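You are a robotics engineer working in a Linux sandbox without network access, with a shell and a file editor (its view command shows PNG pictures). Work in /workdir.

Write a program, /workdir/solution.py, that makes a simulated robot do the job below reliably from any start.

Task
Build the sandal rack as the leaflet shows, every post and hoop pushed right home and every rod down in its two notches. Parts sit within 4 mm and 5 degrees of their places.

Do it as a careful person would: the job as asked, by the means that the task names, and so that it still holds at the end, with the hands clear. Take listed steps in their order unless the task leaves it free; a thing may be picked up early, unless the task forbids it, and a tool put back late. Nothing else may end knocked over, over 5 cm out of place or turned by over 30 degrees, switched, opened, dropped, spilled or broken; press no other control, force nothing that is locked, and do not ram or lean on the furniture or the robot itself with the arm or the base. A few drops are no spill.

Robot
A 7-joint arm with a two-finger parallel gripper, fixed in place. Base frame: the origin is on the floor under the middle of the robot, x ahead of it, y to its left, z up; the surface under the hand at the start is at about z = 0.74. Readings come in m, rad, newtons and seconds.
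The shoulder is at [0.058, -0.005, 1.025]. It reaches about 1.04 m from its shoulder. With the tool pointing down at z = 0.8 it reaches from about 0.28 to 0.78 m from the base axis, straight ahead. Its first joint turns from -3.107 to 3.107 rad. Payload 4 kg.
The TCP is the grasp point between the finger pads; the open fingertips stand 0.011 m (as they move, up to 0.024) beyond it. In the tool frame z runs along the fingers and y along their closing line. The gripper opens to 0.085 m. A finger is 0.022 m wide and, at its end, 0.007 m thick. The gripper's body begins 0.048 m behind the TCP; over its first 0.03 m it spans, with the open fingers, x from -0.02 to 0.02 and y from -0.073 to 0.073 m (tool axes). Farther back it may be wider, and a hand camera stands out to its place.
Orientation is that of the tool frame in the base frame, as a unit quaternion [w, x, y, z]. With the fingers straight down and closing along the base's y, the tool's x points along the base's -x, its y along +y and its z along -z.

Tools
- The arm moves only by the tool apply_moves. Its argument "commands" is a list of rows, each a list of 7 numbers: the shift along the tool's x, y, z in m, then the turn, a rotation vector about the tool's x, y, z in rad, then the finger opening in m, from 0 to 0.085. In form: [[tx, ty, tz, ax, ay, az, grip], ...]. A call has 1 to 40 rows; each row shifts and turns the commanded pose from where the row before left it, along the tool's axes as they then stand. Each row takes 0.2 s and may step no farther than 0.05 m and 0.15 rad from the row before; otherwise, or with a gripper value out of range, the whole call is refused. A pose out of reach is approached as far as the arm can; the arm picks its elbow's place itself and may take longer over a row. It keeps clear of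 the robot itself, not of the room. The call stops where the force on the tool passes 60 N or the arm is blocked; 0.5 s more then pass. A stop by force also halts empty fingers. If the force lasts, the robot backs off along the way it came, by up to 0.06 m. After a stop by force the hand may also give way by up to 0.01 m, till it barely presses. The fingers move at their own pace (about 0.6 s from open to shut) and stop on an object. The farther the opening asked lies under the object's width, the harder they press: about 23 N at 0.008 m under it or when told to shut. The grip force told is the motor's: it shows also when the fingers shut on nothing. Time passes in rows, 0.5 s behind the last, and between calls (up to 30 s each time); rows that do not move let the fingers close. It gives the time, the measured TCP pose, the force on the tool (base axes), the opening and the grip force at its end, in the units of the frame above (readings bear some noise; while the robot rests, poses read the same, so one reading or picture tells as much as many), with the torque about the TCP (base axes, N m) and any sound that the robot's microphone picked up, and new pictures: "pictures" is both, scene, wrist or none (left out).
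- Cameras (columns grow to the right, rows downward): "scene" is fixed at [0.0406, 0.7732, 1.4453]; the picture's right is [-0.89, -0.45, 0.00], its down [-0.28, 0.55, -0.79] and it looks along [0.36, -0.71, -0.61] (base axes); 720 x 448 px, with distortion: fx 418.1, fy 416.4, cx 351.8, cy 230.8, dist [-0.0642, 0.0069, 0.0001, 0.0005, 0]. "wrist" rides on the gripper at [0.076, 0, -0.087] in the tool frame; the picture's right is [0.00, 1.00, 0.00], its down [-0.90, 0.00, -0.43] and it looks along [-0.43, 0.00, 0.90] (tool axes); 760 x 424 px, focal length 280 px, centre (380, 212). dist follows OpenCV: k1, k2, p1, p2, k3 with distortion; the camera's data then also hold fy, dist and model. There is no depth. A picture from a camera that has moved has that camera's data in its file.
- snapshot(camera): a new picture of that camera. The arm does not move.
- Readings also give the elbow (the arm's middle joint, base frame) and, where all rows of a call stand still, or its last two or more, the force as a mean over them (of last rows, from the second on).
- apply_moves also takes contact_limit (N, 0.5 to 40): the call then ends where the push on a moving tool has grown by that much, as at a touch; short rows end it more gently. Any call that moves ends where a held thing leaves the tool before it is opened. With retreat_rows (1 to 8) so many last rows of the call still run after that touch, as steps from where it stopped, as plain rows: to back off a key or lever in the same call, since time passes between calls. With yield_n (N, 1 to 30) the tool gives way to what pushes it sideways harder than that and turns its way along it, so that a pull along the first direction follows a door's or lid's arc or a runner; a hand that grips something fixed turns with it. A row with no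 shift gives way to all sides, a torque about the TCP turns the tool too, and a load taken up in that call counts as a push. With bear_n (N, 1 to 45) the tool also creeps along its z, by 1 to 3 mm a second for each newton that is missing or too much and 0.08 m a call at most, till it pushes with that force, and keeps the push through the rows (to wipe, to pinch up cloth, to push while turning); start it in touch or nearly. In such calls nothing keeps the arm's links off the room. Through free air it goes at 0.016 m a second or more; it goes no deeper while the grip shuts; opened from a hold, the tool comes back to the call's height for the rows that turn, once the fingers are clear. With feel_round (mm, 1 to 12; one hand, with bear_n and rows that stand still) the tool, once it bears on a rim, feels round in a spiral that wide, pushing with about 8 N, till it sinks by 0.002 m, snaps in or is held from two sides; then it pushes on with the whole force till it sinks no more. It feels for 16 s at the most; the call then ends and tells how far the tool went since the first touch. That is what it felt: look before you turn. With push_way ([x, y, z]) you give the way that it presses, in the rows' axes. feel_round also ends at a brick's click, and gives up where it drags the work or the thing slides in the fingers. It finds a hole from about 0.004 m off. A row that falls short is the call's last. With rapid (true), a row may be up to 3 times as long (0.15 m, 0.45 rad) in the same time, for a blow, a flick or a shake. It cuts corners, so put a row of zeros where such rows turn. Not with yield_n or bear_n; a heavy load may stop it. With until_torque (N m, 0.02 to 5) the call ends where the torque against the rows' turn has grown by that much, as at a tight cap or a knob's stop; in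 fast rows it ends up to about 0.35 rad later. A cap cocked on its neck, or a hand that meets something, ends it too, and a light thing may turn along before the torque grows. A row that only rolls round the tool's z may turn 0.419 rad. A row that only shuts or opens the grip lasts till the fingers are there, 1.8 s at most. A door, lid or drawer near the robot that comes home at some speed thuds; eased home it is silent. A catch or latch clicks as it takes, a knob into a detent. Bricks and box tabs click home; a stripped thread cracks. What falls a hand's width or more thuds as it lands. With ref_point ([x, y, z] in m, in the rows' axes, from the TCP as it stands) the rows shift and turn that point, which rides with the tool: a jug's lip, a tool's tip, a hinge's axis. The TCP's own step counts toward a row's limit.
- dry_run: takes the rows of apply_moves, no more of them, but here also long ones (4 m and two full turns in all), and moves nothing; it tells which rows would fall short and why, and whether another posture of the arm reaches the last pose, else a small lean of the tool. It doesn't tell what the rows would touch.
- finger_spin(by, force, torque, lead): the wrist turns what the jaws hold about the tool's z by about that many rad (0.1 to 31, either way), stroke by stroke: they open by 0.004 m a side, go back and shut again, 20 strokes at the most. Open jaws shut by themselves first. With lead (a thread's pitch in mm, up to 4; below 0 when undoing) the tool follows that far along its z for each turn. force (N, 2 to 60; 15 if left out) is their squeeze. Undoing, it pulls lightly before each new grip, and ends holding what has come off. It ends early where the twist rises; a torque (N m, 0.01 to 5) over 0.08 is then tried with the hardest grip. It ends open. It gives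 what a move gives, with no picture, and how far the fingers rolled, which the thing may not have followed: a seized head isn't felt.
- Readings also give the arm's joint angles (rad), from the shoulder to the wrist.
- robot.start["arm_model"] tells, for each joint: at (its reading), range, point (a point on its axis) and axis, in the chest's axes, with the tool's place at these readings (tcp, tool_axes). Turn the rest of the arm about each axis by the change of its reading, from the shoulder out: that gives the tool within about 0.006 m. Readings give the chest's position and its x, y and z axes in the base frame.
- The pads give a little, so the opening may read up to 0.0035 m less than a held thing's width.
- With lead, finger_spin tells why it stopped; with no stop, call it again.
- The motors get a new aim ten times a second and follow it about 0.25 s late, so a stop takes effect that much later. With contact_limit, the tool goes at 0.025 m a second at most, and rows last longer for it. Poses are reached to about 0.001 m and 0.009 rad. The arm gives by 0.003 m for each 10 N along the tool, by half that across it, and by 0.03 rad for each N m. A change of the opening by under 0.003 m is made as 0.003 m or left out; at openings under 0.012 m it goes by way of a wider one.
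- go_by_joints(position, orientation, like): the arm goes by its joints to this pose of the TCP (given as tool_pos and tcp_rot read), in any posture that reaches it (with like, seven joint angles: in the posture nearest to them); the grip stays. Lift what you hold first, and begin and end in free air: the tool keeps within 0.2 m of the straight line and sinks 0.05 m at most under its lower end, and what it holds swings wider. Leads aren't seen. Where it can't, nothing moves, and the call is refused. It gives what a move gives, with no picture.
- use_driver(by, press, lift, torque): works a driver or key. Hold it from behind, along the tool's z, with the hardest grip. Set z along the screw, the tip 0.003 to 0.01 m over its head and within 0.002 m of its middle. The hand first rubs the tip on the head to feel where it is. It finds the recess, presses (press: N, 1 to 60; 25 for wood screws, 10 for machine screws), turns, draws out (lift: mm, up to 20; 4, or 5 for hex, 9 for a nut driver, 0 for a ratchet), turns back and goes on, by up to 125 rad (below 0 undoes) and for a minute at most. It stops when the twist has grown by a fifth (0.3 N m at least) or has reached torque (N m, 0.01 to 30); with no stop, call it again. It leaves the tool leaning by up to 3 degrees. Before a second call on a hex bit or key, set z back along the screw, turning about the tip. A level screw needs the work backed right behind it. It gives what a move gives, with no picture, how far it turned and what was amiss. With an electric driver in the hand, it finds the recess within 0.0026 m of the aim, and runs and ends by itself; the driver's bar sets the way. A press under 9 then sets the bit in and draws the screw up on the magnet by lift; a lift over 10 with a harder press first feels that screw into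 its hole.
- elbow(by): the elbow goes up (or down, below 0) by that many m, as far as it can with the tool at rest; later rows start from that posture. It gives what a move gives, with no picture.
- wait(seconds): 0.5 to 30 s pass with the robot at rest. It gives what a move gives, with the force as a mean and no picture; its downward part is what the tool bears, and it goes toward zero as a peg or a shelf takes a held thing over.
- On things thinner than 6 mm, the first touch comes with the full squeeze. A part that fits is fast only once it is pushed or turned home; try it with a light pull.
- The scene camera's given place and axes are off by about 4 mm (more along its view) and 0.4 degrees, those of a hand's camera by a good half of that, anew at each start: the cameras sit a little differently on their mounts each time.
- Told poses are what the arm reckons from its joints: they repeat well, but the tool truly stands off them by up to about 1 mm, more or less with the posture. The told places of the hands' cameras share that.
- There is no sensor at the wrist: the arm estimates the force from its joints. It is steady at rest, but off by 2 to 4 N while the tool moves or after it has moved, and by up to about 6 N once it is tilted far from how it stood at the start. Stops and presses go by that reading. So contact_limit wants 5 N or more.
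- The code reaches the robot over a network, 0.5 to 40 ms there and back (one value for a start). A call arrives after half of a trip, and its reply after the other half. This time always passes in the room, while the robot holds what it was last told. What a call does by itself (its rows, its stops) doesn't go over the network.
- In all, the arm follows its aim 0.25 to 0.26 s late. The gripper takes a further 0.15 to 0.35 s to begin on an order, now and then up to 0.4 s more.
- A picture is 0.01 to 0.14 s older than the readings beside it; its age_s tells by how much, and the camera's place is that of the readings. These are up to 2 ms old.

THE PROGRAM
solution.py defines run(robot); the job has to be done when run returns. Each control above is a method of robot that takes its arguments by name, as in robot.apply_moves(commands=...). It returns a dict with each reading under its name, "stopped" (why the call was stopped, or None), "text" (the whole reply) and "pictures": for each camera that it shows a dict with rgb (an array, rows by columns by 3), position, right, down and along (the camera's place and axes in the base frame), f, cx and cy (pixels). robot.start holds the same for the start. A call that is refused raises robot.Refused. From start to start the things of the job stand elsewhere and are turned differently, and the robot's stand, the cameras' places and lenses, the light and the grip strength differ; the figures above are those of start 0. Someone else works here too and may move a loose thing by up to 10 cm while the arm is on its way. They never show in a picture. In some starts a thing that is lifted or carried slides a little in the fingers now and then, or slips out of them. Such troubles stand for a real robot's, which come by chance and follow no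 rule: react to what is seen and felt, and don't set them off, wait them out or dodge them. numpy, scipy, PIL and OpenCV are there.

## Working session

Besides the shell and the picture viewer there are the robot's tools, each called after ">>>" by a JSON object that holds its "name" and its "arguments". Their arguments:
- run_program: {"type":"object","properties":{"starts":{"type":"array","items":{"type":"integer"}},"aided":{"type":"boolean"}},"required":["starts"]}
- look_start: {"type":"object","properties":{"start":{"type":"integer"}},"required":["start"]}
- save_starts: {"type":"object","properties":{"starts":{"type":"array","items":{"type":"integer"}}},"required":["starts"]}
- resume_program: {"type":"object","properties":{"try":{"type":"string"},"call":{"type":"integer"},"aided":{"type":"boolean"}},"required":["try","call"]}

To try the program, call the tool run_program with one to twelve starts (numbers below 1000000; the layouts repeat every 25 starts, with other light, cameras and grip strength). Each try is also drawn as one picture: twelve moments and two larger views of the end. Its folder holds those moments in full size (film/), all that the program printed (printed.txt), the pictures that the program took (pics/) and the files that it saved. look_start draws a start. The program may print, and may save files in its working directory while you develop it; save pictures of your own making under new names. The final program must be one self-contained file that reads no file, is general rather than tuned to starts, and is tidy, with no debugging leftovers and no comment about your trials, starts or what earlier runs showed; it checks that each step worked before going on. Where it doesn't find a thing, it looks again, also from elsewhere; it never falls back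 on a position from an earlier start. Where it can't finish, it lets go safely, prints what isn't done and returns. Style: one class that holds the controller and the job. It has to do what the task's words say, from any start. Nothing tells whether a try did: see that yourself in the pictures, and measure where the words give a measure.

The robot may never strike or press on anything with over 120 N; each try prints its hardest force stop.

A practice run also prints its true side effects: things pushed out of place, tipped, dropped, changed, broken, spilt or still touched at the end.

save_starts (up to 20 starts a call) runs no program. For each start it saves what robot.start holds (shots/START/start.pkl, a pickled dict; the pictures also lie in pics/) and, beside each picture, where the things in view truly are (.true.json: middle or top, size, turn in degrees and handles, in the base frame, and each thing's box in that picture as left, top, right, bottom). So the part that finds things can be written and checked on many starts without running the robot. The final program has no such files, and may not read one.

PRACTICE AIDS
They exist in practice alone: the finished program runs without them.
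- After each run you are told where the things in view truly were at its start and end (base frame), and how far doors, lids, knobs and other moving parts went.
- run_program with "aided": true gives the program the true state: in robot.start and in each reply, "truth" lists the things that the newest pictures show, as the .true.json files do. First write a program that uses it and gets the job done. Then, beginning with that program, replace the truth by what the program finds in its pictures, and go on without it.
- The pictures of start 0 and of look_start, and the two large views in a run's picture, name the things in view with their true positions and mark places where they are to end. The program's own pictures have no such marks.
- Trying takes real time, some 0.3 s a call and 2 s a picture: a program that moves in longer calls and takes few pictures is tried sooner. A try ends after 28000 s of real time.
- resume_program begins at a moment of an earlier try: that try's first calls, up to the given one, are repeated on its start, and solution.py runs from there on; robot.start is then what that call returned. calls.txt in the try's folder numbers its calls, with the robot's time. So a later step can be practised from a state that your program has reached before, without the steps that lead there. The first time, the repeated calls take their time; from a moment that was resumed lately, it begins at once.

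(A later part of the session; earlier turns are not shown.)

View /workdir/pics/a.png

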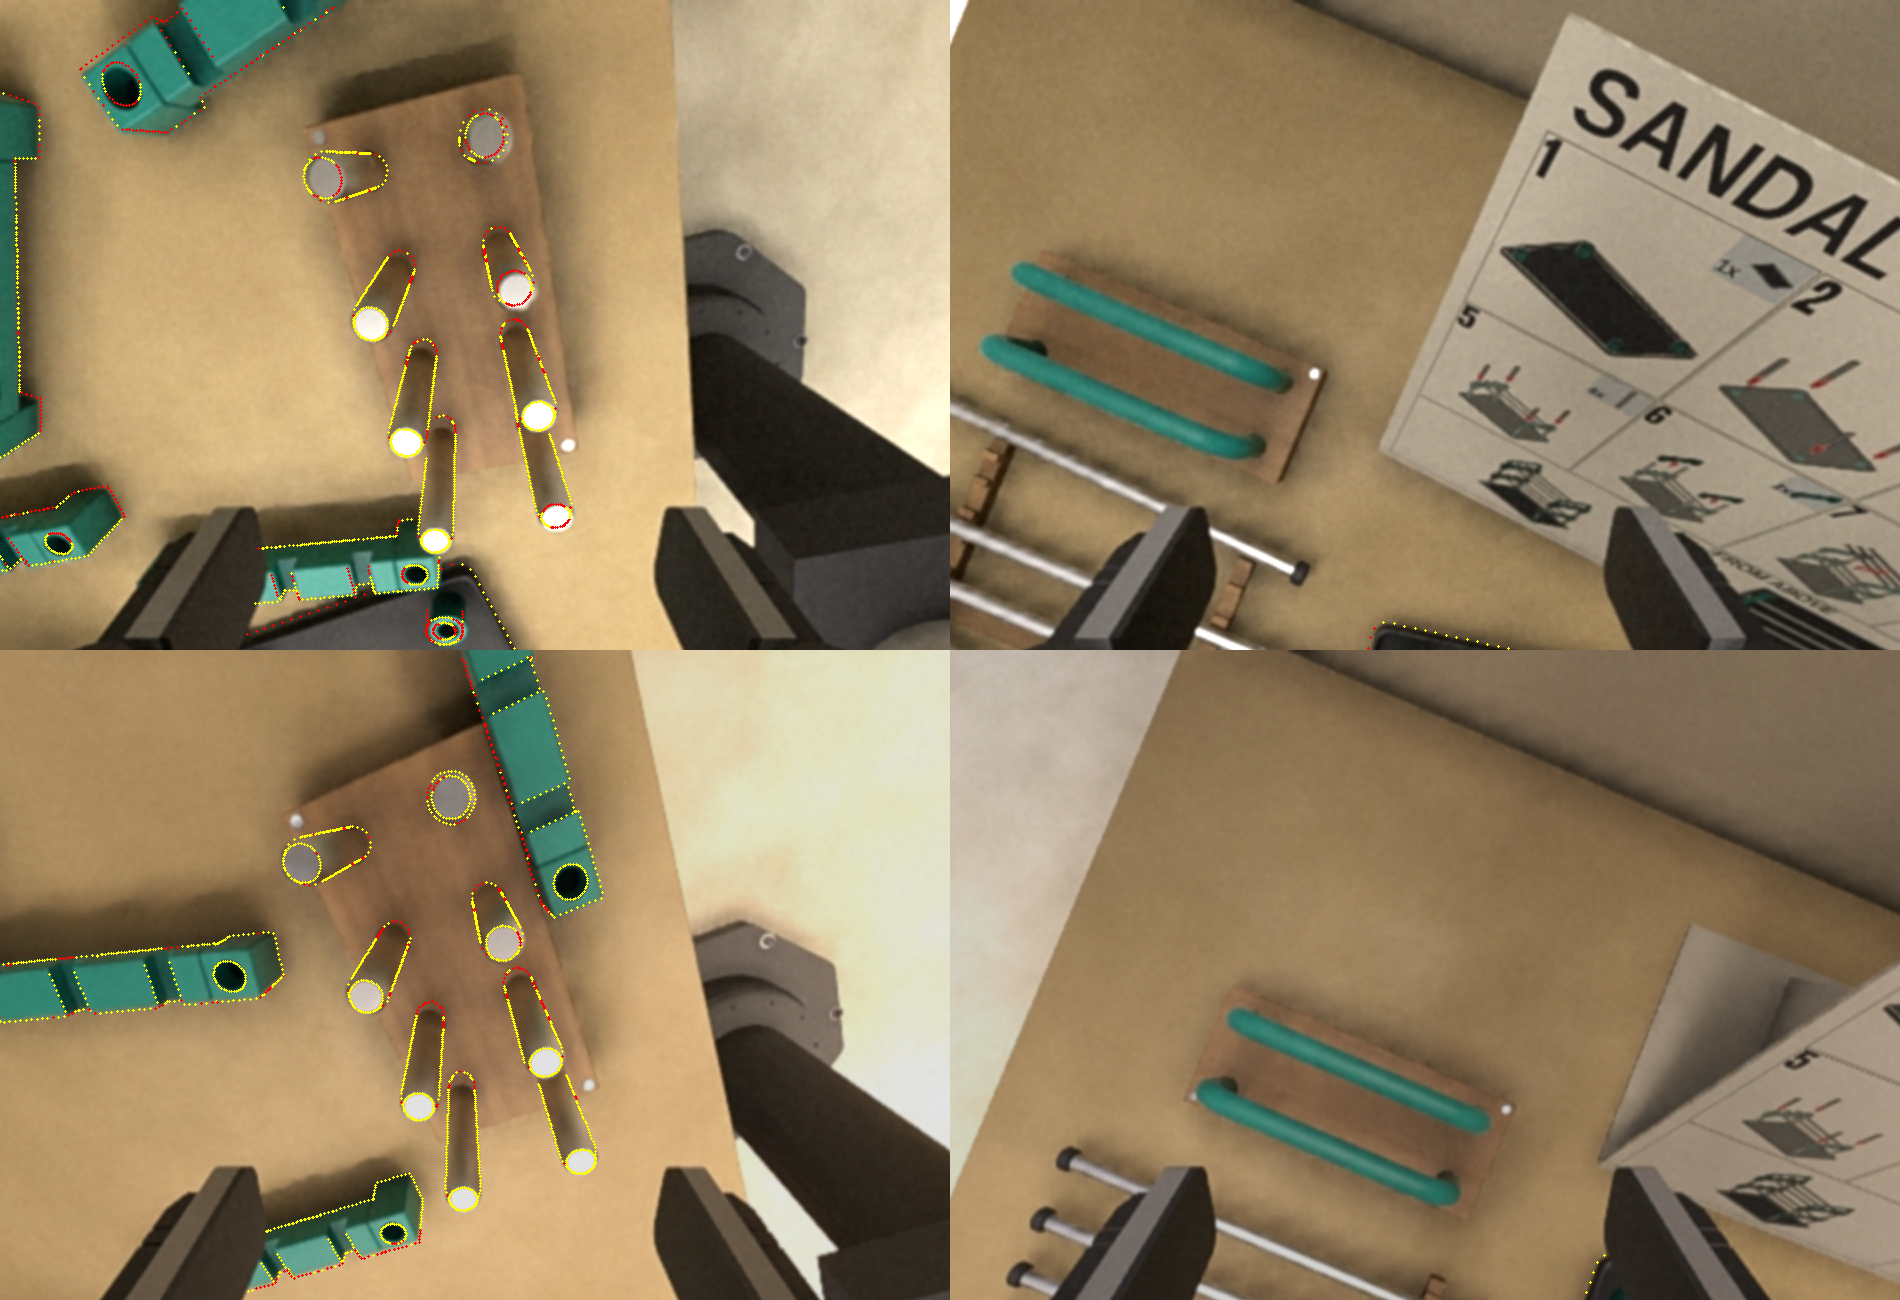

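```bash
cd /workdir; ls -la . src dev runs
```

```text
.:
total 40
drwxr-xr-x  8 agent agent 4096 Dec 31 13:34 .
drwxr-xr-x 22 root  root  4096 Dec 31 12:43 ..
drwxr-xr-x  2 agent agent 4096 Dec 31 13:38 dev
drwxr-xr-x  2 agent agent 4096 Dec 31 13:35 pics
drwxr-xr-x 14 agent agent 4096 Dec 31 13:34 runs
drwxr-xr-x 27 agent agent 4096 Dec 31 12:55 shots
-rw-r--r--  1 agent agent 2872 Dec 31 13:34 solution.py
drwxr-xr-x  2 agent agent 4096 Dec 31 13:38 src
drwxr-xr-x  3 agent agent 4096 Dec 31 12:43 start0

dev:
total 56
drwxr-xr-x 2 agent agent 4096 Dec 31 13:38 .
drwxr-xr-x 8 agent agent 4096 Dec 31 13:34 ..
-rw-r--r-- 1 agent agent 5032 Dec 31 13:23 base.py
-rw-r--r-- 1 agent agent  208 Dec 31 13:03 cal0.npy
-rw-r--r-- 1 agent agent  619 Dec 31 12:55 mont.py
-rw-r--r-- 1 agent agent 2090 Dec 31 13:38 off.py
-rw-r--r-- 1 agent agent  387 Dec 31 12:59 pk.py
-rw-r--r-- 1 agent agent 2872 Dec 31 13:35 survey_collect.py
-rw-r--r-- 1 agent agent 2761 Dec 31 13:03 t1.py
-rw-r--r-- 1 agent agent 1319 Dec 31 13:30 t2.py
-rw-r--r-- 1 agent agent  995 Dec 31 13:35 t3.py
-rw-r--r-- 1 agent agent 1633 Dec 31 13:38 t4.py
-rw-r--r-- 1 agent agent 1234 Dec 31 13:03 v1.py

runs:
total 56
drwxr-xr-x 14 agent agent 4096 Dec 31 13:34 .
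drwxr-xr-x  8 agent agent 4096 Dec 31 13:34 ..
drwxr-xr-x  3 agent agent 4096 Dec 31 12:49 002_start1
drwxr-xr-x  4 agent agent 4096 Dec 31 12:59 004_start0
drwxr-xr-x  4 agent agent 4096 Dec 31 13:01 005_start0
drwxr-xr-x  4 agent agent 4096 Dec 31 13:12 006_start0
drwxr-xr-x  4 agent agent 4096 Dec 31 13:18 007_start0
drwxr-xr-x  4 agent agent 4096 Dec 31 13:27 008_start0
drwxr-xr-x  4 agent agent 4096 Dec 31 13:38 009_start1011
drwxr-xr-x  4 agent agent 4096 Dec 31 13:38 009_start14
drwxr-xr-x  4 agent agent 4096 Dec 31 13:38 009_start17
drwxr-xr-x  4 agent agent 4096 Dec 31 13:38 009_start18
drwxr-xr-x  4 agent agent 4096 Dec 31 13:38 009_start21
drwxr-xr-x  4 agent agent 4096 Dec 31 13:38 009_start523

src:
total 28
drwxr-xr-x 2 agent agent  4096 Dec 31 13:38 .
drwxr-xr-x 8 agent agent  4096 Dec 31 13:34 ..
-rw-r--r-- 1 agent agent  4980 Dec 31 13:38 a_head.py
-rw-r--r-- 1 agent agent 10980 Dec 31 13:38 c_see.py
```

```bash
cd /workdir; cat src/a_head.py src/c_see.py
```

```text
"""Builds the sandal rack in the leaflet's order: 4 posts, 2 rails, 3 rods, the same again, 2 hoops.

All parts are found with the wrist camera by matching their outlines. A part is measured where it
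lies, again in the fingers before it is fitted, and once more after it has been let go.
Poses are 4 x 4 matrices in metres. A part's own x runs along its length.
"""
from itertools import product
from types import SimpleNamespace as Record

import cv2
import numpy as np
from numpy.linalg import inv, norm
from scipy.optimize import least_squares
from scipy.spatial.transform import Rotation

MM = 0.001
PI = np.pi


def pose(shift=(0, 0, 0), turn=(0, 0, 0)):
    T = np.eye(4)
    T[:3, :3] = cv2.Rodrigues(np.array(turn, float))[0]
    T[:3, 3] = shift
    return T


def rotvec(T):
    return Rotation.from_matrix(T[:3, :3]).as_rotvec()


def moved(T, points):
    return np.asarray(points) @ T[:3, :3].T + T[:3, 3]


def raised(T, height):
    return pose((0, 0, height)) @ T


def unit(v):
    return v / np.maximum(norm(v, axis=-1, keepdims=True), 1e-12)


def circle(centre, axis, radius, count=32):
    """Points of a circle, and the directions from its centre to them."""
    axis = unit(np.array(axis, float))
    u = unit(np.cross(axis, (0, 1, 0)))
    angle = np.linspace(0, 2 * PI, count, endpoint=False)[:, None]
    spokes = np.cos(angle) * u + np.sin(angle) * np.cross(axis, u)
    return centre + radius * spokes, spokes


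def lathe(centre, axis, profile):
    """Points of a turned solid; the profile lists (way along the axis, radius)."""
    return np.vstack([circle(centre + way * np.array(axis), axis, r)[0] for way, r in profile])


def block(xs, ys, zs, bevel=0.0):
    corners = np.array(list(product(xs, ys, zs)), float)
    inward = -np.sign(corners - corners.mean(0)) * bevel
    return np.unique(np.vstack([corners + inward * (1 - keep) for keep in np.eye(3)]), axis=0)


# Colour weights that tell an edge's inner side from its outer one. Chrome may differ in any way.
TEAL, DARK, LIGHT, CHROME = (-0.8, 0.56, 0.24), (-0.58, -0.58, -0.58), (0, 1, 0), (0, 0, 0)


def shape(solids, rims=(), creases=(), spacing=3.0):
    """A part, given in mm: convex solids (points, colour), and the sharp edges on its faces.

    A rim is (centre, face normal, radius, colour); a crease is (one end, other end, outward).
    """
    marks = []
    for centre, face, radius, colour in rims:
        marks += [(p * MM, out, face, colour) for p, out in zip(*circle(centre, face, radius, 40))]
    for one, other, out in creases:
        marks += [(p * MM, out, (0, 0, 1), DARK) for p in np.linspace(one, other, 8)]
    solids = [(points * MM, colour) for points, colour in solids]
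    return Record(solids=solids, marks=np.array(marks, float).reshape(-1, 4, 3), spacing=spacing * MM,
                  points=np.vstack([points for points, _ in solids]),
                  boxes=np.array([(points.min(0), points.max(0)) for points, _ in solids]))


def make_shapes():
    x, z, both = np.array((1, 0, 0)), np.array((0, 0, 1)), (-1, 1)
    sockets = [np.array((160 * i, 85 * j, 0)) for i, j in product(both, both)]
    tray = np.vstack([lathe((178 * i, 103 * j, 0), z, ((1, 12), (11, 12))) for i, j in product(both, both)])
    teeth = [block((i * a, i * b), (-13, 13), (-4, 22), 0.8) for i in both for a, b in ((6.5, 43.5), (56.5, 74))]
    ends = [block((72 * i, 98 * i), (-13, 13), (-22, 22), 0.8) for i in both]
    bend = [circle((60 + 25 * np.sin(a), 0, 25 * np.cos(a) - 25), (np.cos(a), 0, -np.sin(a)), 8)[0]
            for a in np.linspace(0, PI / 2, 6)] + [lathe((85, 0, 0), z, ((-62, 8), (-70, 6.2)))]
    rings = [ring * (-1, 1, 1) for ring in bend[::-1]] + bend
    return {
        "base": shape([(tray, DARK)] + [(lathe(c, z, ((5, 13), (31, 13))), TEAL) for c in sockets],
                      [(c + 31 * z, z, r, colour) for c in sockets for r, colour in ((13.1, LIGHT), (8, DARK))],
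                      spacing=8),
        "post": shape([(lathe(0, x, ((-60, 6.2), (-52, 8), (52, 8), (60, 6.2))), CHROME)],
                      [(60 * i * x, i * x, 6.2, CHROME) for i in both], spacing=2.5),
        "rail": shape([(p, TEAL) for p in teeth + ends + [block((-74, 74), (-13, 13), (-4, 12), 0.8)]],
                      [((85 * i, 0, 22 * j), j * z, 8.1, DARK) for i, j in product(both, both)],
                      [((n + 6.5 * i, -10, 22), (n + 6.5 * i, 10, 22), i * x) for n in (-50, 0, 50) for i in both]),
        "rod": shape([(lathe(0, x, ((-179.5, 6), (179.5, 6))), CHROME)]
                     + [(lathe(0, i * x, ((179.5, 9), (184.5, 9))), DARK) for i in both]),
        "hoop": shape([(np.vstack(pair), TEAL) for pair in zip(rings, rings[1:])], spacing=2.5),
        "post stand": shape([(block((-100, 100), (-52, 52), (0, 30)), CHROME)]),
        "hoop stand": shape([(block((-110, 110), (-45, 45), (0, 24)), CHROME)]),
    }


SHAPES = make_shapes()
DOWN = pose(turn=(PI, 0, 0))
UPRIGHT = pose(turn=(0, -PI / 2, 0))


class RackBuilder:
    # ---------------------------------------------------------------- measuring in pictures

    @staticmethod
    def tip_reach(gap):
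        """How far the fingertips stand beyond the TCP; they swing forward as they close."""
        return np.sqrt(0.0575 ** 2 - (gap / 2 - 0.0057) ** 2) - 0.0333

    def hand_boxes(self, gap):
        """Fingers, links, body, wrist and cameras as boxes in the tool frame."""
        tip, half = self.tip_reach(gap) / MM, gap / 2 / MM
        knuckle = half + 31
        steps = [(11, half, half + 8, 0, 10), (11, half, half + 12, 10, 22), (11, half, half + 18, 22, 38),
                 (15, half + 1, half + 26, 38, 45), (20, min(half, 30), knuckle + 1, 45, 60),
                 (20, min(half, 18), max(knuckle, (knuckle + 68) / 2), 60, 75), (20, 6, max(knuckle, 67), 75, 105)]
        boxes = [((-w, min(i * a, i * b), tip - top), (w, max(i * a, i * b), tip - low))
                 for w, a, b, low, top in steps for i in (-1, 1)]
        boxes += [((-31, -38, -85), (31, 38, -63)), ((-44, -44, -310), (44, 44, -85)),
                  ((44, -24, -125), (104, 24, -72)), ((44, -48, -190), (85, 48, -145))]
        return np.array(boxes) * MM

    def camera(self, view):
        return view.told @ self.mount

    @staticmethod
    def pixels(view, points):
        """Where points of the camera's own frame lie in its picture."""
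        return points[..., :2] / np.maximum(points[..., 2:], 1e-4) * view.f + view.centre

    @staticmethod
    def behind(boxes, eye, points):
        """Which points have one of the boxes between them and the eye."""
        ray = (points - eye)[:, None]
        ray = np.where(abs(ray) < 1e-9, 1e-9, ray)
        a, b = (boxes[:, 0] - eye) / ray, (boxes[:, 1] - eye) / ray
        enter, leave = np.minimum(a, b).max(2), np.maximum(a, b).min(2)
        return ((enter < leave) & (enter < 1) & (enter > 0)).any(1)

    def silhouette(self, form, eye):
        """Edge points of a shape as seen from the eye: place, outward normal and colour of each."""
        edges, cones = [], []
        for (points, colour), (low, high) in zip(form.solids, form.boxes):
            axis = unit(np.clip(eye, low, high) - eye + 1e-9)
            side = unit(np.cross(axis, (0.31, 0.57, 0.76)))
            rays = points - eye
            flat = rays @ np.c_[side, np.cross(axis, side)] / np.maximum(rays @ axis, 1e-4)[:, None]
            loop = cv2.convexHull((flat * 1000).astype(np.float32), returnPoints=False)[:, 0]
            corner = rays[np.r_[loop, loop[0]]]
            normals = unit(np.cross(corner[:-1], corner[1:]))
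            normals *= -np.sign(normals @ rays.mean(0))[:, None]
            run = np.r_[0, np.cumsum(norm(np.diff(corner, axis=0), axis=1))]
            at = np.arange(0.0005, run[-1], min(form.spacing, run[-1] / 40))
            k = np.searchsorted(run, at) - 1
            places = eye + corner[k] + unit(corner[k + 1] - corner[k]) * (at - run[k])[:, None]
            edges.append(np.stack([places, normals[k], np.tile(colour, (len(k), 1))], 1))
            cones.append(normals)
        owner = np.repeat(np.arange(len(edges)), [len(e) for e in edges])
        edges = np.vstack(edges)
        outside = edges[:, 0] + 0.001 * edges[:, 1]
        keep = np.ones(len(edges), bool)
        for k, (_, colour) in enumerate(form.solids):
            covered = (((outside - eye) @ cones[k].T).max(1) < 0) & (owner != k)
            alike = (edges[:, 2] == colour).all(1)
            if not alike.all():
                covered &= alike | self.behind(form.boxes[k:k + 1], eye, outside)
            keep &= ~covered
        place, out, face, colour = form.marks.transpose(1, 0, 2)
        normals = unit(np.cross(np.cross(face, out), place - eye))
        normals *= np.sign((normals * out).sum(1))[:, None]
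        facing = (unit(eye - place) * face).sum(1) > 0.25
        return np.vstack([edges[keep], np.stack([place, normals, colour], 1)[facing]])

    def edge_profiles(self, part, T, view, width):
        """For each visible edge point of a part at pose T: how strong an edge lies how far off it."""
        camera = self.camera(view)
        to_camera = inv(camera) @ T
        edges = self.silhouette(SHAPES[part.kind], inv(to_camera)[:3, 3])
        spots = self.pixels(view, moved(to_camera, edges[:, 0]))
        edges = edges[((spots > 3) & (spots < view.size - 4)).all(1)]
        world = moved(T, edges[:, 0] + 0.001 * edges[:, 1])
        hidden = np.zeros(len(edges), bool)
        covers = [(view.tool, self.hand_boxes(view.gap)[:-2])]
        covers += [(other.pose, SHAPES[other.kind].boxes) for other in self.things
                   if other is not part and other is not view.held and other is not self.held]
        if view.held not in (None, part):
            covers.append((view.tool @ view.held.grip, SHAPES[view.held.kind].boxes))
        for where, boxes in covers:
            back = inv(where)
            hidden |= self.behind(boxes, moved(back, camera[:3, 3]), moved(back, world))
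        place, normal, colour = edges[~hidden].transpose(1, 0, 2)
        if not len(place):
            return None
        seen, across = moved(to_camera, place), (normal @ to_camera[:3, :3].T)[:, :2]
        spots, way = self.pixels(view, seen), unit(across)
        steps = np.arange(-2 * width - 1, 2 * width + 2) / 2
        grid = (spots[:, None] + steps[:, None] * way[:, None]).astype(np.float32)
        tones = cv2.remap(view.image, grid, None, cv2.INTER_CUBIC, borderMode=cv2.BORDER_REPLICATE)
        fall = (tones[:, :-2] - tones[:, 2:]) / (tones.mean((1, 2), keepdims=True) + 0.25 * view.level)
        strength = np.where(colour.any(1)[:, None], np.maximum((fall * colour[:, None]).sum(2), 0), norm(fall, axis=2))
        gain = normal * (view.f / seen[:, 2] / norm(across, axis=1))[:, None]
        return Record(place=place, gain=gain, strength=strength.astype(np.float32), spots=spots, way=way)

    @staticmethod
    def nearest_edges(strength):
        """Offset in pixels of the best edge near the middle of each profile, and its weight."""
        middle = strength.shape[1] // 2
        inner, rows = strength[:, 1:-1], np.arange(len(strength))
        peaks = inner * ((inner >= strength[:, :-2]) & (inner > strength[:, 2:]))
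        k = (peaks * np.exp(-((np.arange(1, 2 * middle) - middle) / 4.0) ** 2)).argmax(1)
        a, b, c = (strength[rows, k + i] for i in range(3))
        offset = (k + 1 - middle + np.clip(0.5 * (a - c) / np.minimum(a - 2 * b + c, -1e-9), -1, 1)) / 2
        return offset, np.clip((peaks[rows, k] - 0.015) / 0.06, 0, 1)

    def fit(self, part, views, spread, start=None, held=False):
        """Moves a part's model onto its edges in the views; gives the pose and the share of edges found.

        spread is how far it may be off along and about its own axes, or the tool's if it is held.
        """
        first = (part.grip if held else part.pose) if start is None else start
        frame = np.eye(4) if held else first
        spread, x = np.array(spread, float), np.zeros(6)
        T, quality, searches = first, 0.0, 2
        for step in range(searches + 3):
            width = (30, 10)[step] if step < searches else 3
            found = [self.edge_profiles(part, v.tool @ T if held else T, v, width) for v in views]
            found = [f for f in found if f]
            if sum(len(f.place) for f in found) < 20:
                return first, 0.0
            place, gain, strength = (np.vstack([getattr(f, k) for f in found]) for k in ("place", "gain", "strength"))
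            local = inv(frame) @ T
            gain = gain @ local[:3, :3].T
            slope = np.c_[gain, np.cross(moved(local, place), gain)] * spread
            if step < searches:
                x = x + self.search(slope, strength, x, 0.35 ** step)
            else:
                offset, weight = self.nearest_edges(strength)
                change = np.zeros(6)
                for _ in range(4):
                    w = weight / (1 + ((offset - slope @ change) / 0.6) ** 2) ** 2
                    change = np.linalg.solve(slope.T * w @ slope + np.eye(6), slope.T * w @ offset - x)
                x = x + change
                quality = float(np.mean((weight > 0.25) & (abs(offset - slope @ change) < 1.0)))
            T = frame @ pose((x * spread)[:3], (x * spread)[3:]) @ inv(frame) @ first
        return T, quality

    def search(self, slope, strength, x, scale):
        """Annealed random search for the change of pose that puts most edge points on edges."""
        pick = self.random.permutation(len(slope))[:500]
        slope, merit = slope[pick].astype(np.float32), strength[pick] ** 2
        merit = merit / (merit + 0.06 ** 2)
        merit[:, [0, -1]] = 0
        length, rows = merit.shape[1], np.arange(len(merit))
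        typical = np.percentile(norm(slope, axis=1), 80)
        best = np.zeros((1, 6))
        for size in scale * 0.5 ** np.arange(5):
            soft = cv2.GaussianBlur(merit, (0, 1), float(np.clip(0.4 * size * typical, 1, 6)))
            tries = best[self.random.integers(len(best), size=900)] + self.random.normal(size=(900, 6)) * size
            tries = np.vstack([best, tries])
            index = np.clip(2 * tries.astype(np.float32) @ slope.T + length / 2, 0, length - 1).astype(np.int32)
            score = soft[rows, index].mean(1) - 0.002 * ((tries + x) ** 2).sum(1)
            best = tries[np.argsort(-score)[:12]]
        return best[0]

    def solve_mount(self, views):
        """Finds how the camera really sits on the hand from views of the base from all round."""
        base, matches = self.base, []
        for view in views:
            T, quality = self.fit(base, [view], (0.004, 0.004, 0.003, 0.005, 0.005, 0.01))
            edges = self.edge_profiles(base, T, view, 3)
            if quality > 0.5:
                offset, weight = self.nearest_edges(edges.strength)
                on_socket = (weight > 0.5) & (abs(offset) < 1) & (edges.place[:, 2] > 0.03)
                spots = edges.spots + offset[:, None] * edges.way
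                matches.append((view, edges.place[on_socket], spots[on_socket], edges.way[on_socket]))
        if len(matches) < 4:
            return False
        spread = np.array((0.003, 0.003, 0.004, 0.006, 0.006, 0.006, 1, 1, 0.01, 0.002, 0.002, 1))

        def misfit(x):
            mount, T = pose(x[:3], x[3:6]), base.pose @ pose(x[6:9], x[9:])
            errors = [((self.pixels(v, moved(inv(v.told @ mount) @ T, place)) - spots) * way).sum(1)
                      for v, place, spots, way in matches]
            return np.concatenate(errors + [0.5 * x / spread])

        result = least_squares(misfit, np.zeros(12), loss="soft_l1", f_scale=0.5, x_scale="jac")
        if np.percentile(abs(result.fun), 85) > 0.9:
            return False
        x = result.x
        self.mount, base.pose = pose(x[:3], x[3:6]), base.pose @ pose(x[6:9], (0, 0, x[11]))
        self.table = base.pose[2, 3]
        return True
```

```bash
cd /workdir; cat dev/survey_collect.py dev/off.py dev/t4.py dev/mont.py dev/pk.py
```

```text
import numpy as np, cv2, pickle
from types import SimpleNamespace as Record
from scipy.spatial.transform import Rotation
inv=np.linalg.inv; norm=np.linalg.norm
def pose(shift=(0, 0, 0), turn=(0, 0, 0)):
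    T = np.eye(4); T[:3, :3] = cv2.Rodrigues(np.array(turn, float))[0]; T[:3, 3] = shift
    return T
def rotvec(T): return Rotation.from_matrix(T[:3, :3]).as_rotvec()
DOWN=pose(turn=(np.pi,0,0)); S=np.array([0.06,0,1.025])
def from_polar(q):
    r,az,z,tx,ty,spin=q
    return pose((S[0],S[1],0),(0,0,az))@pose((r,0,z),(tx,ty,0))@pose(turn=(0,0,spin))@DOWN
def to_polar(T):
    d=T[:3,3]-S; az=np.arctan2(d[1],d[0]); L=pose(turn=(0,0,-az))@T@DOWN
    ax=np.cross((0,0,1),L[:3,2]); tilt=ax/max(norm(ax),1e-9)*np.arccos(np.clip(L[2,2],-1,1))
    return np.array([np.hypot(*d[:2]),az,T[2,3],tilt[0],tilt[1],rotvec(pose(turn=-tilt)@L)[2]])
class A:
    def read(s,o):
        s.o=o;q=o['tcp_rot'];s.tool=pose(o['tool_pos'],Rotation.from_quat([*q[1:],q[0]]).as_rotvec())
    def go(s,T,name):
        a,b=to_polar(s.tool),to_polar(T); d=b-a
        n=int(max(np.hypot(norm(d[[0,2]]),d[1]*0.75)/0.045,(abs(d[1]+d[5])+norm(d[3:5])+abs(d[5])*0.5)/0.14))+1
        last=s.tool;rows=[]
        for k in range(1,n+1):
            P=from_polar(a+d*k/n);e=inv(last)@P;last=P;rows.append([*map(float,e[:3,3]),*map(float,rotvec(e)),0.085])
        rows.append([0,0,0,0,0,0,0.085])
        for i in range(0,len(rows),40): s.read(s.r.apply_moves(commands=rows[i:i+40],**({'pictures':'wrist'} if i+40>=len(rows) else {})))
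        if s.o['stopped'] or norm(s.tool[:3,3]-T[:3,3])>0.004: print(name,s.o['stopped'],s.o['joint angles'])
        s.log[name]=s.o
def run(robot):
    s=A();s.r=robot;s.log={'start':robot.start};s.read(robot.start)
    T=robot.start['truth']; base=[t for t in T if t['name']=='rack base'][0]['centre']; posts=np.mean([t['centre'] for t in T if t['name']=='short post'],0)
    az=to_polar(s.tool)[1]
    P=from_polar([0.45,az,1.1,0,0,0]);q=Rotation.from_matrix(P[:3,:3]).as_quat()
    s.read(robot.go_by_joints(position=P[:3,3].tolist(),orientation=[float(q[3]),*map(float,q[:3])],like=[float(az),0.4,0,1.2,0,1.5,0]))
    print(s.o['joint angles'],s.o['time'])
    for i,(r,az) in enumerate(((0.42,1.0),(0.45,0.5),(0.66,0.4),(0.47,0),(0.45,-0.5),(0.68,-0.45),(0.72,-0.8),(0.52,-1.05))):
        s.go(from_polar([r,az,1.05,0,-0.44,0]),f'sv{i}')
    q=to_polar(pose(posts)@DOWN)
    for i,sp in enumerate((-0.9,0.9)): s.go(from_polar([q[0],q[1],0.98,0,0,sp]),f'po{i}')
    q=to_polar(pose(base)@DOWN)
    for i,(sp,z,ty) in enumerate(((2.2,0.96,0),(0.75,0.92,0),(-0.75,0.92,0),(-2.2,0.96,0))): s.go(from_polar([q[0],q[1],z,0,ty,sp]),f'ca{i}')
    s.go(from_polar([q[0]-0.13,q[1],0.92,0,-0.7,0]),'ca4')
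    s.go(from_polar([q[0],q[1]-0.25,0.92,0.6,0,0]),'ca5')
    s.go(from_polar([q[0],q[1]+0.25,0.92,-0.6,0,0]),'ca6')
    pickle.dump(s.log,open('log.pkl','wb'))
import sys,pickle,time,json
sys.path.insert(0,'/workdir/dev')
from mont import mont
import glob
exec(''.join(open(f).read() for f in sorted(glob.glob('/workdir/src/[a-y]_*.py'))))
np.set_printoptions(suppress=True,precision=2,linewidth=170)
CAMT=np.eye(4); CAMT[:3,3]=[0.0757,0,-0.0872]; CAMT[:3,:3]=Rotation.from_matrix(np.array([[0,1,0],[-0.9027,0,-0.4303],[-0.4303,0,0.9027]]).T).as_matrix()
def mkview(w,gap=0.085,held=None):
    T=np.eye(4); T[:3,:3]=Rotation.from_matrix(np.array([w['right'],w['down'],w['along']]).T).as_matrix(); T[:3,3]=w['position']
    im=cv2.GaussianBlur(w['rgb'].astype(np.float32),(0,0),0.7)
    return Record(told=T,tool=T@inv(CAMT),image=im,level=float(np.median(im)),f=w['f'],centre=np.array([w['cx'],w['cy']])-0.5,size=np.array(im.shape[1::-1]),gap=gap,held=held)
def blank():
    b=RackBuilder.__new__(RackBuilder); b.mount=np.eye(4); b.things=[]; b.held=None; b.random=np.random.default_rng(0); b.table=0.74; return b
def draw(b,parts,view,scale=2,held=False,crop=None):
    im=cv2.resize(np.clip(view.image*min(2,120/view.level),0,255).astype(np.uint8)[:,:,::-1],None,fx=scale,fy=scale,interpolation=cv2.INTER_CUBIC); A=[]
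    for part,T in parts:
        e=b.edge_profiles(part,view.tool@T if held else T,view,3)
        if not e: continue
        o,w=b.nearest_edges(e.strength); A.append(e.spots)
        for s,oo,ww in zip(e.spots,o,w): cv2.circle(im,tuple(np.round((s+0.5)*scale-0.5).astype(int).tolist()),1,(0,255,255) if ww>0.25 and abs(oo)<1 else (0,0,255),-1)
    if crop and A:
        c=(np.vstack(A).mean(0)*scale).astype(int); x=np.clip(c[0]-crop[0]//2,0,im.shape[1]-crop[0]); y=np.clip(c[1]-crop[1]//2,0,im.shape[0]-crop[1]); im=im[y:y+crop[1],x:x+crop[0]]
    return im
def truepose(t):
    k={'rack base':'base','short post':'post','side rail':'rail','shelf rod':'rod','end hoop':'hoop'}[t['name']]
    c=np.array(t['centre'],float); yaw=np.radians(t['yaw']+(90 if k in('rail','hoop') else 0))
    if k=='base': c[2]=0.74
    if k=='hoop': c[2]=t['foot_top_z'][1]-0.008
    return k,(pose(c)@UPRIGHT if k=='post' else pose(c,(0,0,yaw)))
from off import *
ims=[]
for st in (14,17,18,21,523,1011):
    L=pickle.load(open(f'/workdir/runs/009_start{st}/log.pkl','rb'))
    TT={}
    for o in L.values():
        for t in o['truth']: TT[(t['name'],tuple(t['centre']))]=t
    if st==14: print([t for t in TT.values() if 'hoop' in t['name']][:1])
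    b=blank(); b.things=[Record(kind=k,pose=T,id=i) for i,(k,T) in enumerate(map(truepose,TT.values()))]
    b.base=[t for t in b.things if t.kind=='base'][0]
    V={k:mkview(o['pictures']['wrist']) for k,o in L.items()}
    t=time.time(); ok=b.solve_mount([V[f'ca{i}'] for i in (0,1,2,3,5,6)]+[V['sv3'],V['sv5']]); print(st,ok,b.mount[:3,3]*1e3,rotvec(b.mount)*1e3,b.base.pose[:3,3]*1e3,time.time()-t,len(b.things))
    ok=b.solve_mount([V[f'ca{i}'] for i in (0,1,2,3,5,6)]); print(st,ok,b.mount[:3,3]*1e3,rotvec(b.mount)*1e3,b.base.pose[:3,3]*1e3)
    pickle.dump((b.mount,b.things),open(f'/workdir/runs/009_start{st}/cal.pkl','wb'))
    for kind,vs,sp in (('post',['po0','po1'],(0.002,.003,.003,0,.01,.01)),('rail',['sv4','sv5','sv6','sv7'],(.003,.003,.002,0,0,.02)),('rod',['sv0','sv1','sv2'],(.003,.003,.003,0,.01,.02)),('hoop',['sv0','sv1','sv2'],(.003,.003,.003,0.03,0,.02))):
        R=[]
        for p in b.things:
            if p.kind==kind:
                t=time.time();T,q=b.fit(p,[V[k] for k in vs],sp,start=pose((0.003,-0.003,0))@p.pose); R.append(np.r_[(T-p.pose)[:3,3]*1e3,q,time.time()-t]); p.pose=T
        if R: print('  ',kind,len(R),np.mean(R,0),np.std(R,0)[:4])
    if st in(18,523): ims+=[draw(b,[(p,p.pose) for p in b.things],V[k])[:650,300:1250] for k in('po0','sv2')]
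mont(ims,'/workdir/pics/a.png',2)
import sys, cv2, numpy as np
def mont(files,out,cols=2,scale=1.0):
    ims=[cv2.imread(f) if isinstance(f,str) else f for f in files]
    ims=[cv2.resize(i,None,fx=scale,fy=scale,interpolation=cv2.INTER_CUBIC if scale>1 else cv2.INTER_AREA) for i in ims]
    h=max(i.shape[0] for i in ims); w=max(i.shape[1] for i in ims)
    rows=(len(ims)+cols-1)//cols
    M=np.zeros((rows*h,cols*w,3),np.uint8)
    for k,i in enumerate(ims):
        r,c=divmod(k,cols); M[r*h:r*h+i.shape[0],c*w:c*w+i.shape[1]]=i
    cv2.imwrite(out,M)
if __name__=='__main__':
    mont(sys.argv[4:],sys.argv[1],int(sys.argv[2]),float(sys.argv[3]))
import pickle,sys,cv2,numpy as np
sys.path.insert(0,'/workdir/dev')
from mont import mont
def img(f,flip=True):
    d=pickle.load(open(f,'rb')); p=list(d['o']['pictures'].values())[0]
    im=p['rgb'][:,:,::-1]
    return np.ascontiguousarray(im[::-1,::-1] if flip else im)
if __name__=='__main__':
    mont([img(f) for f in sys.argv[4:]],sys.argv[1],int(sys.argv[2]),float(sys.argv[3]))
```

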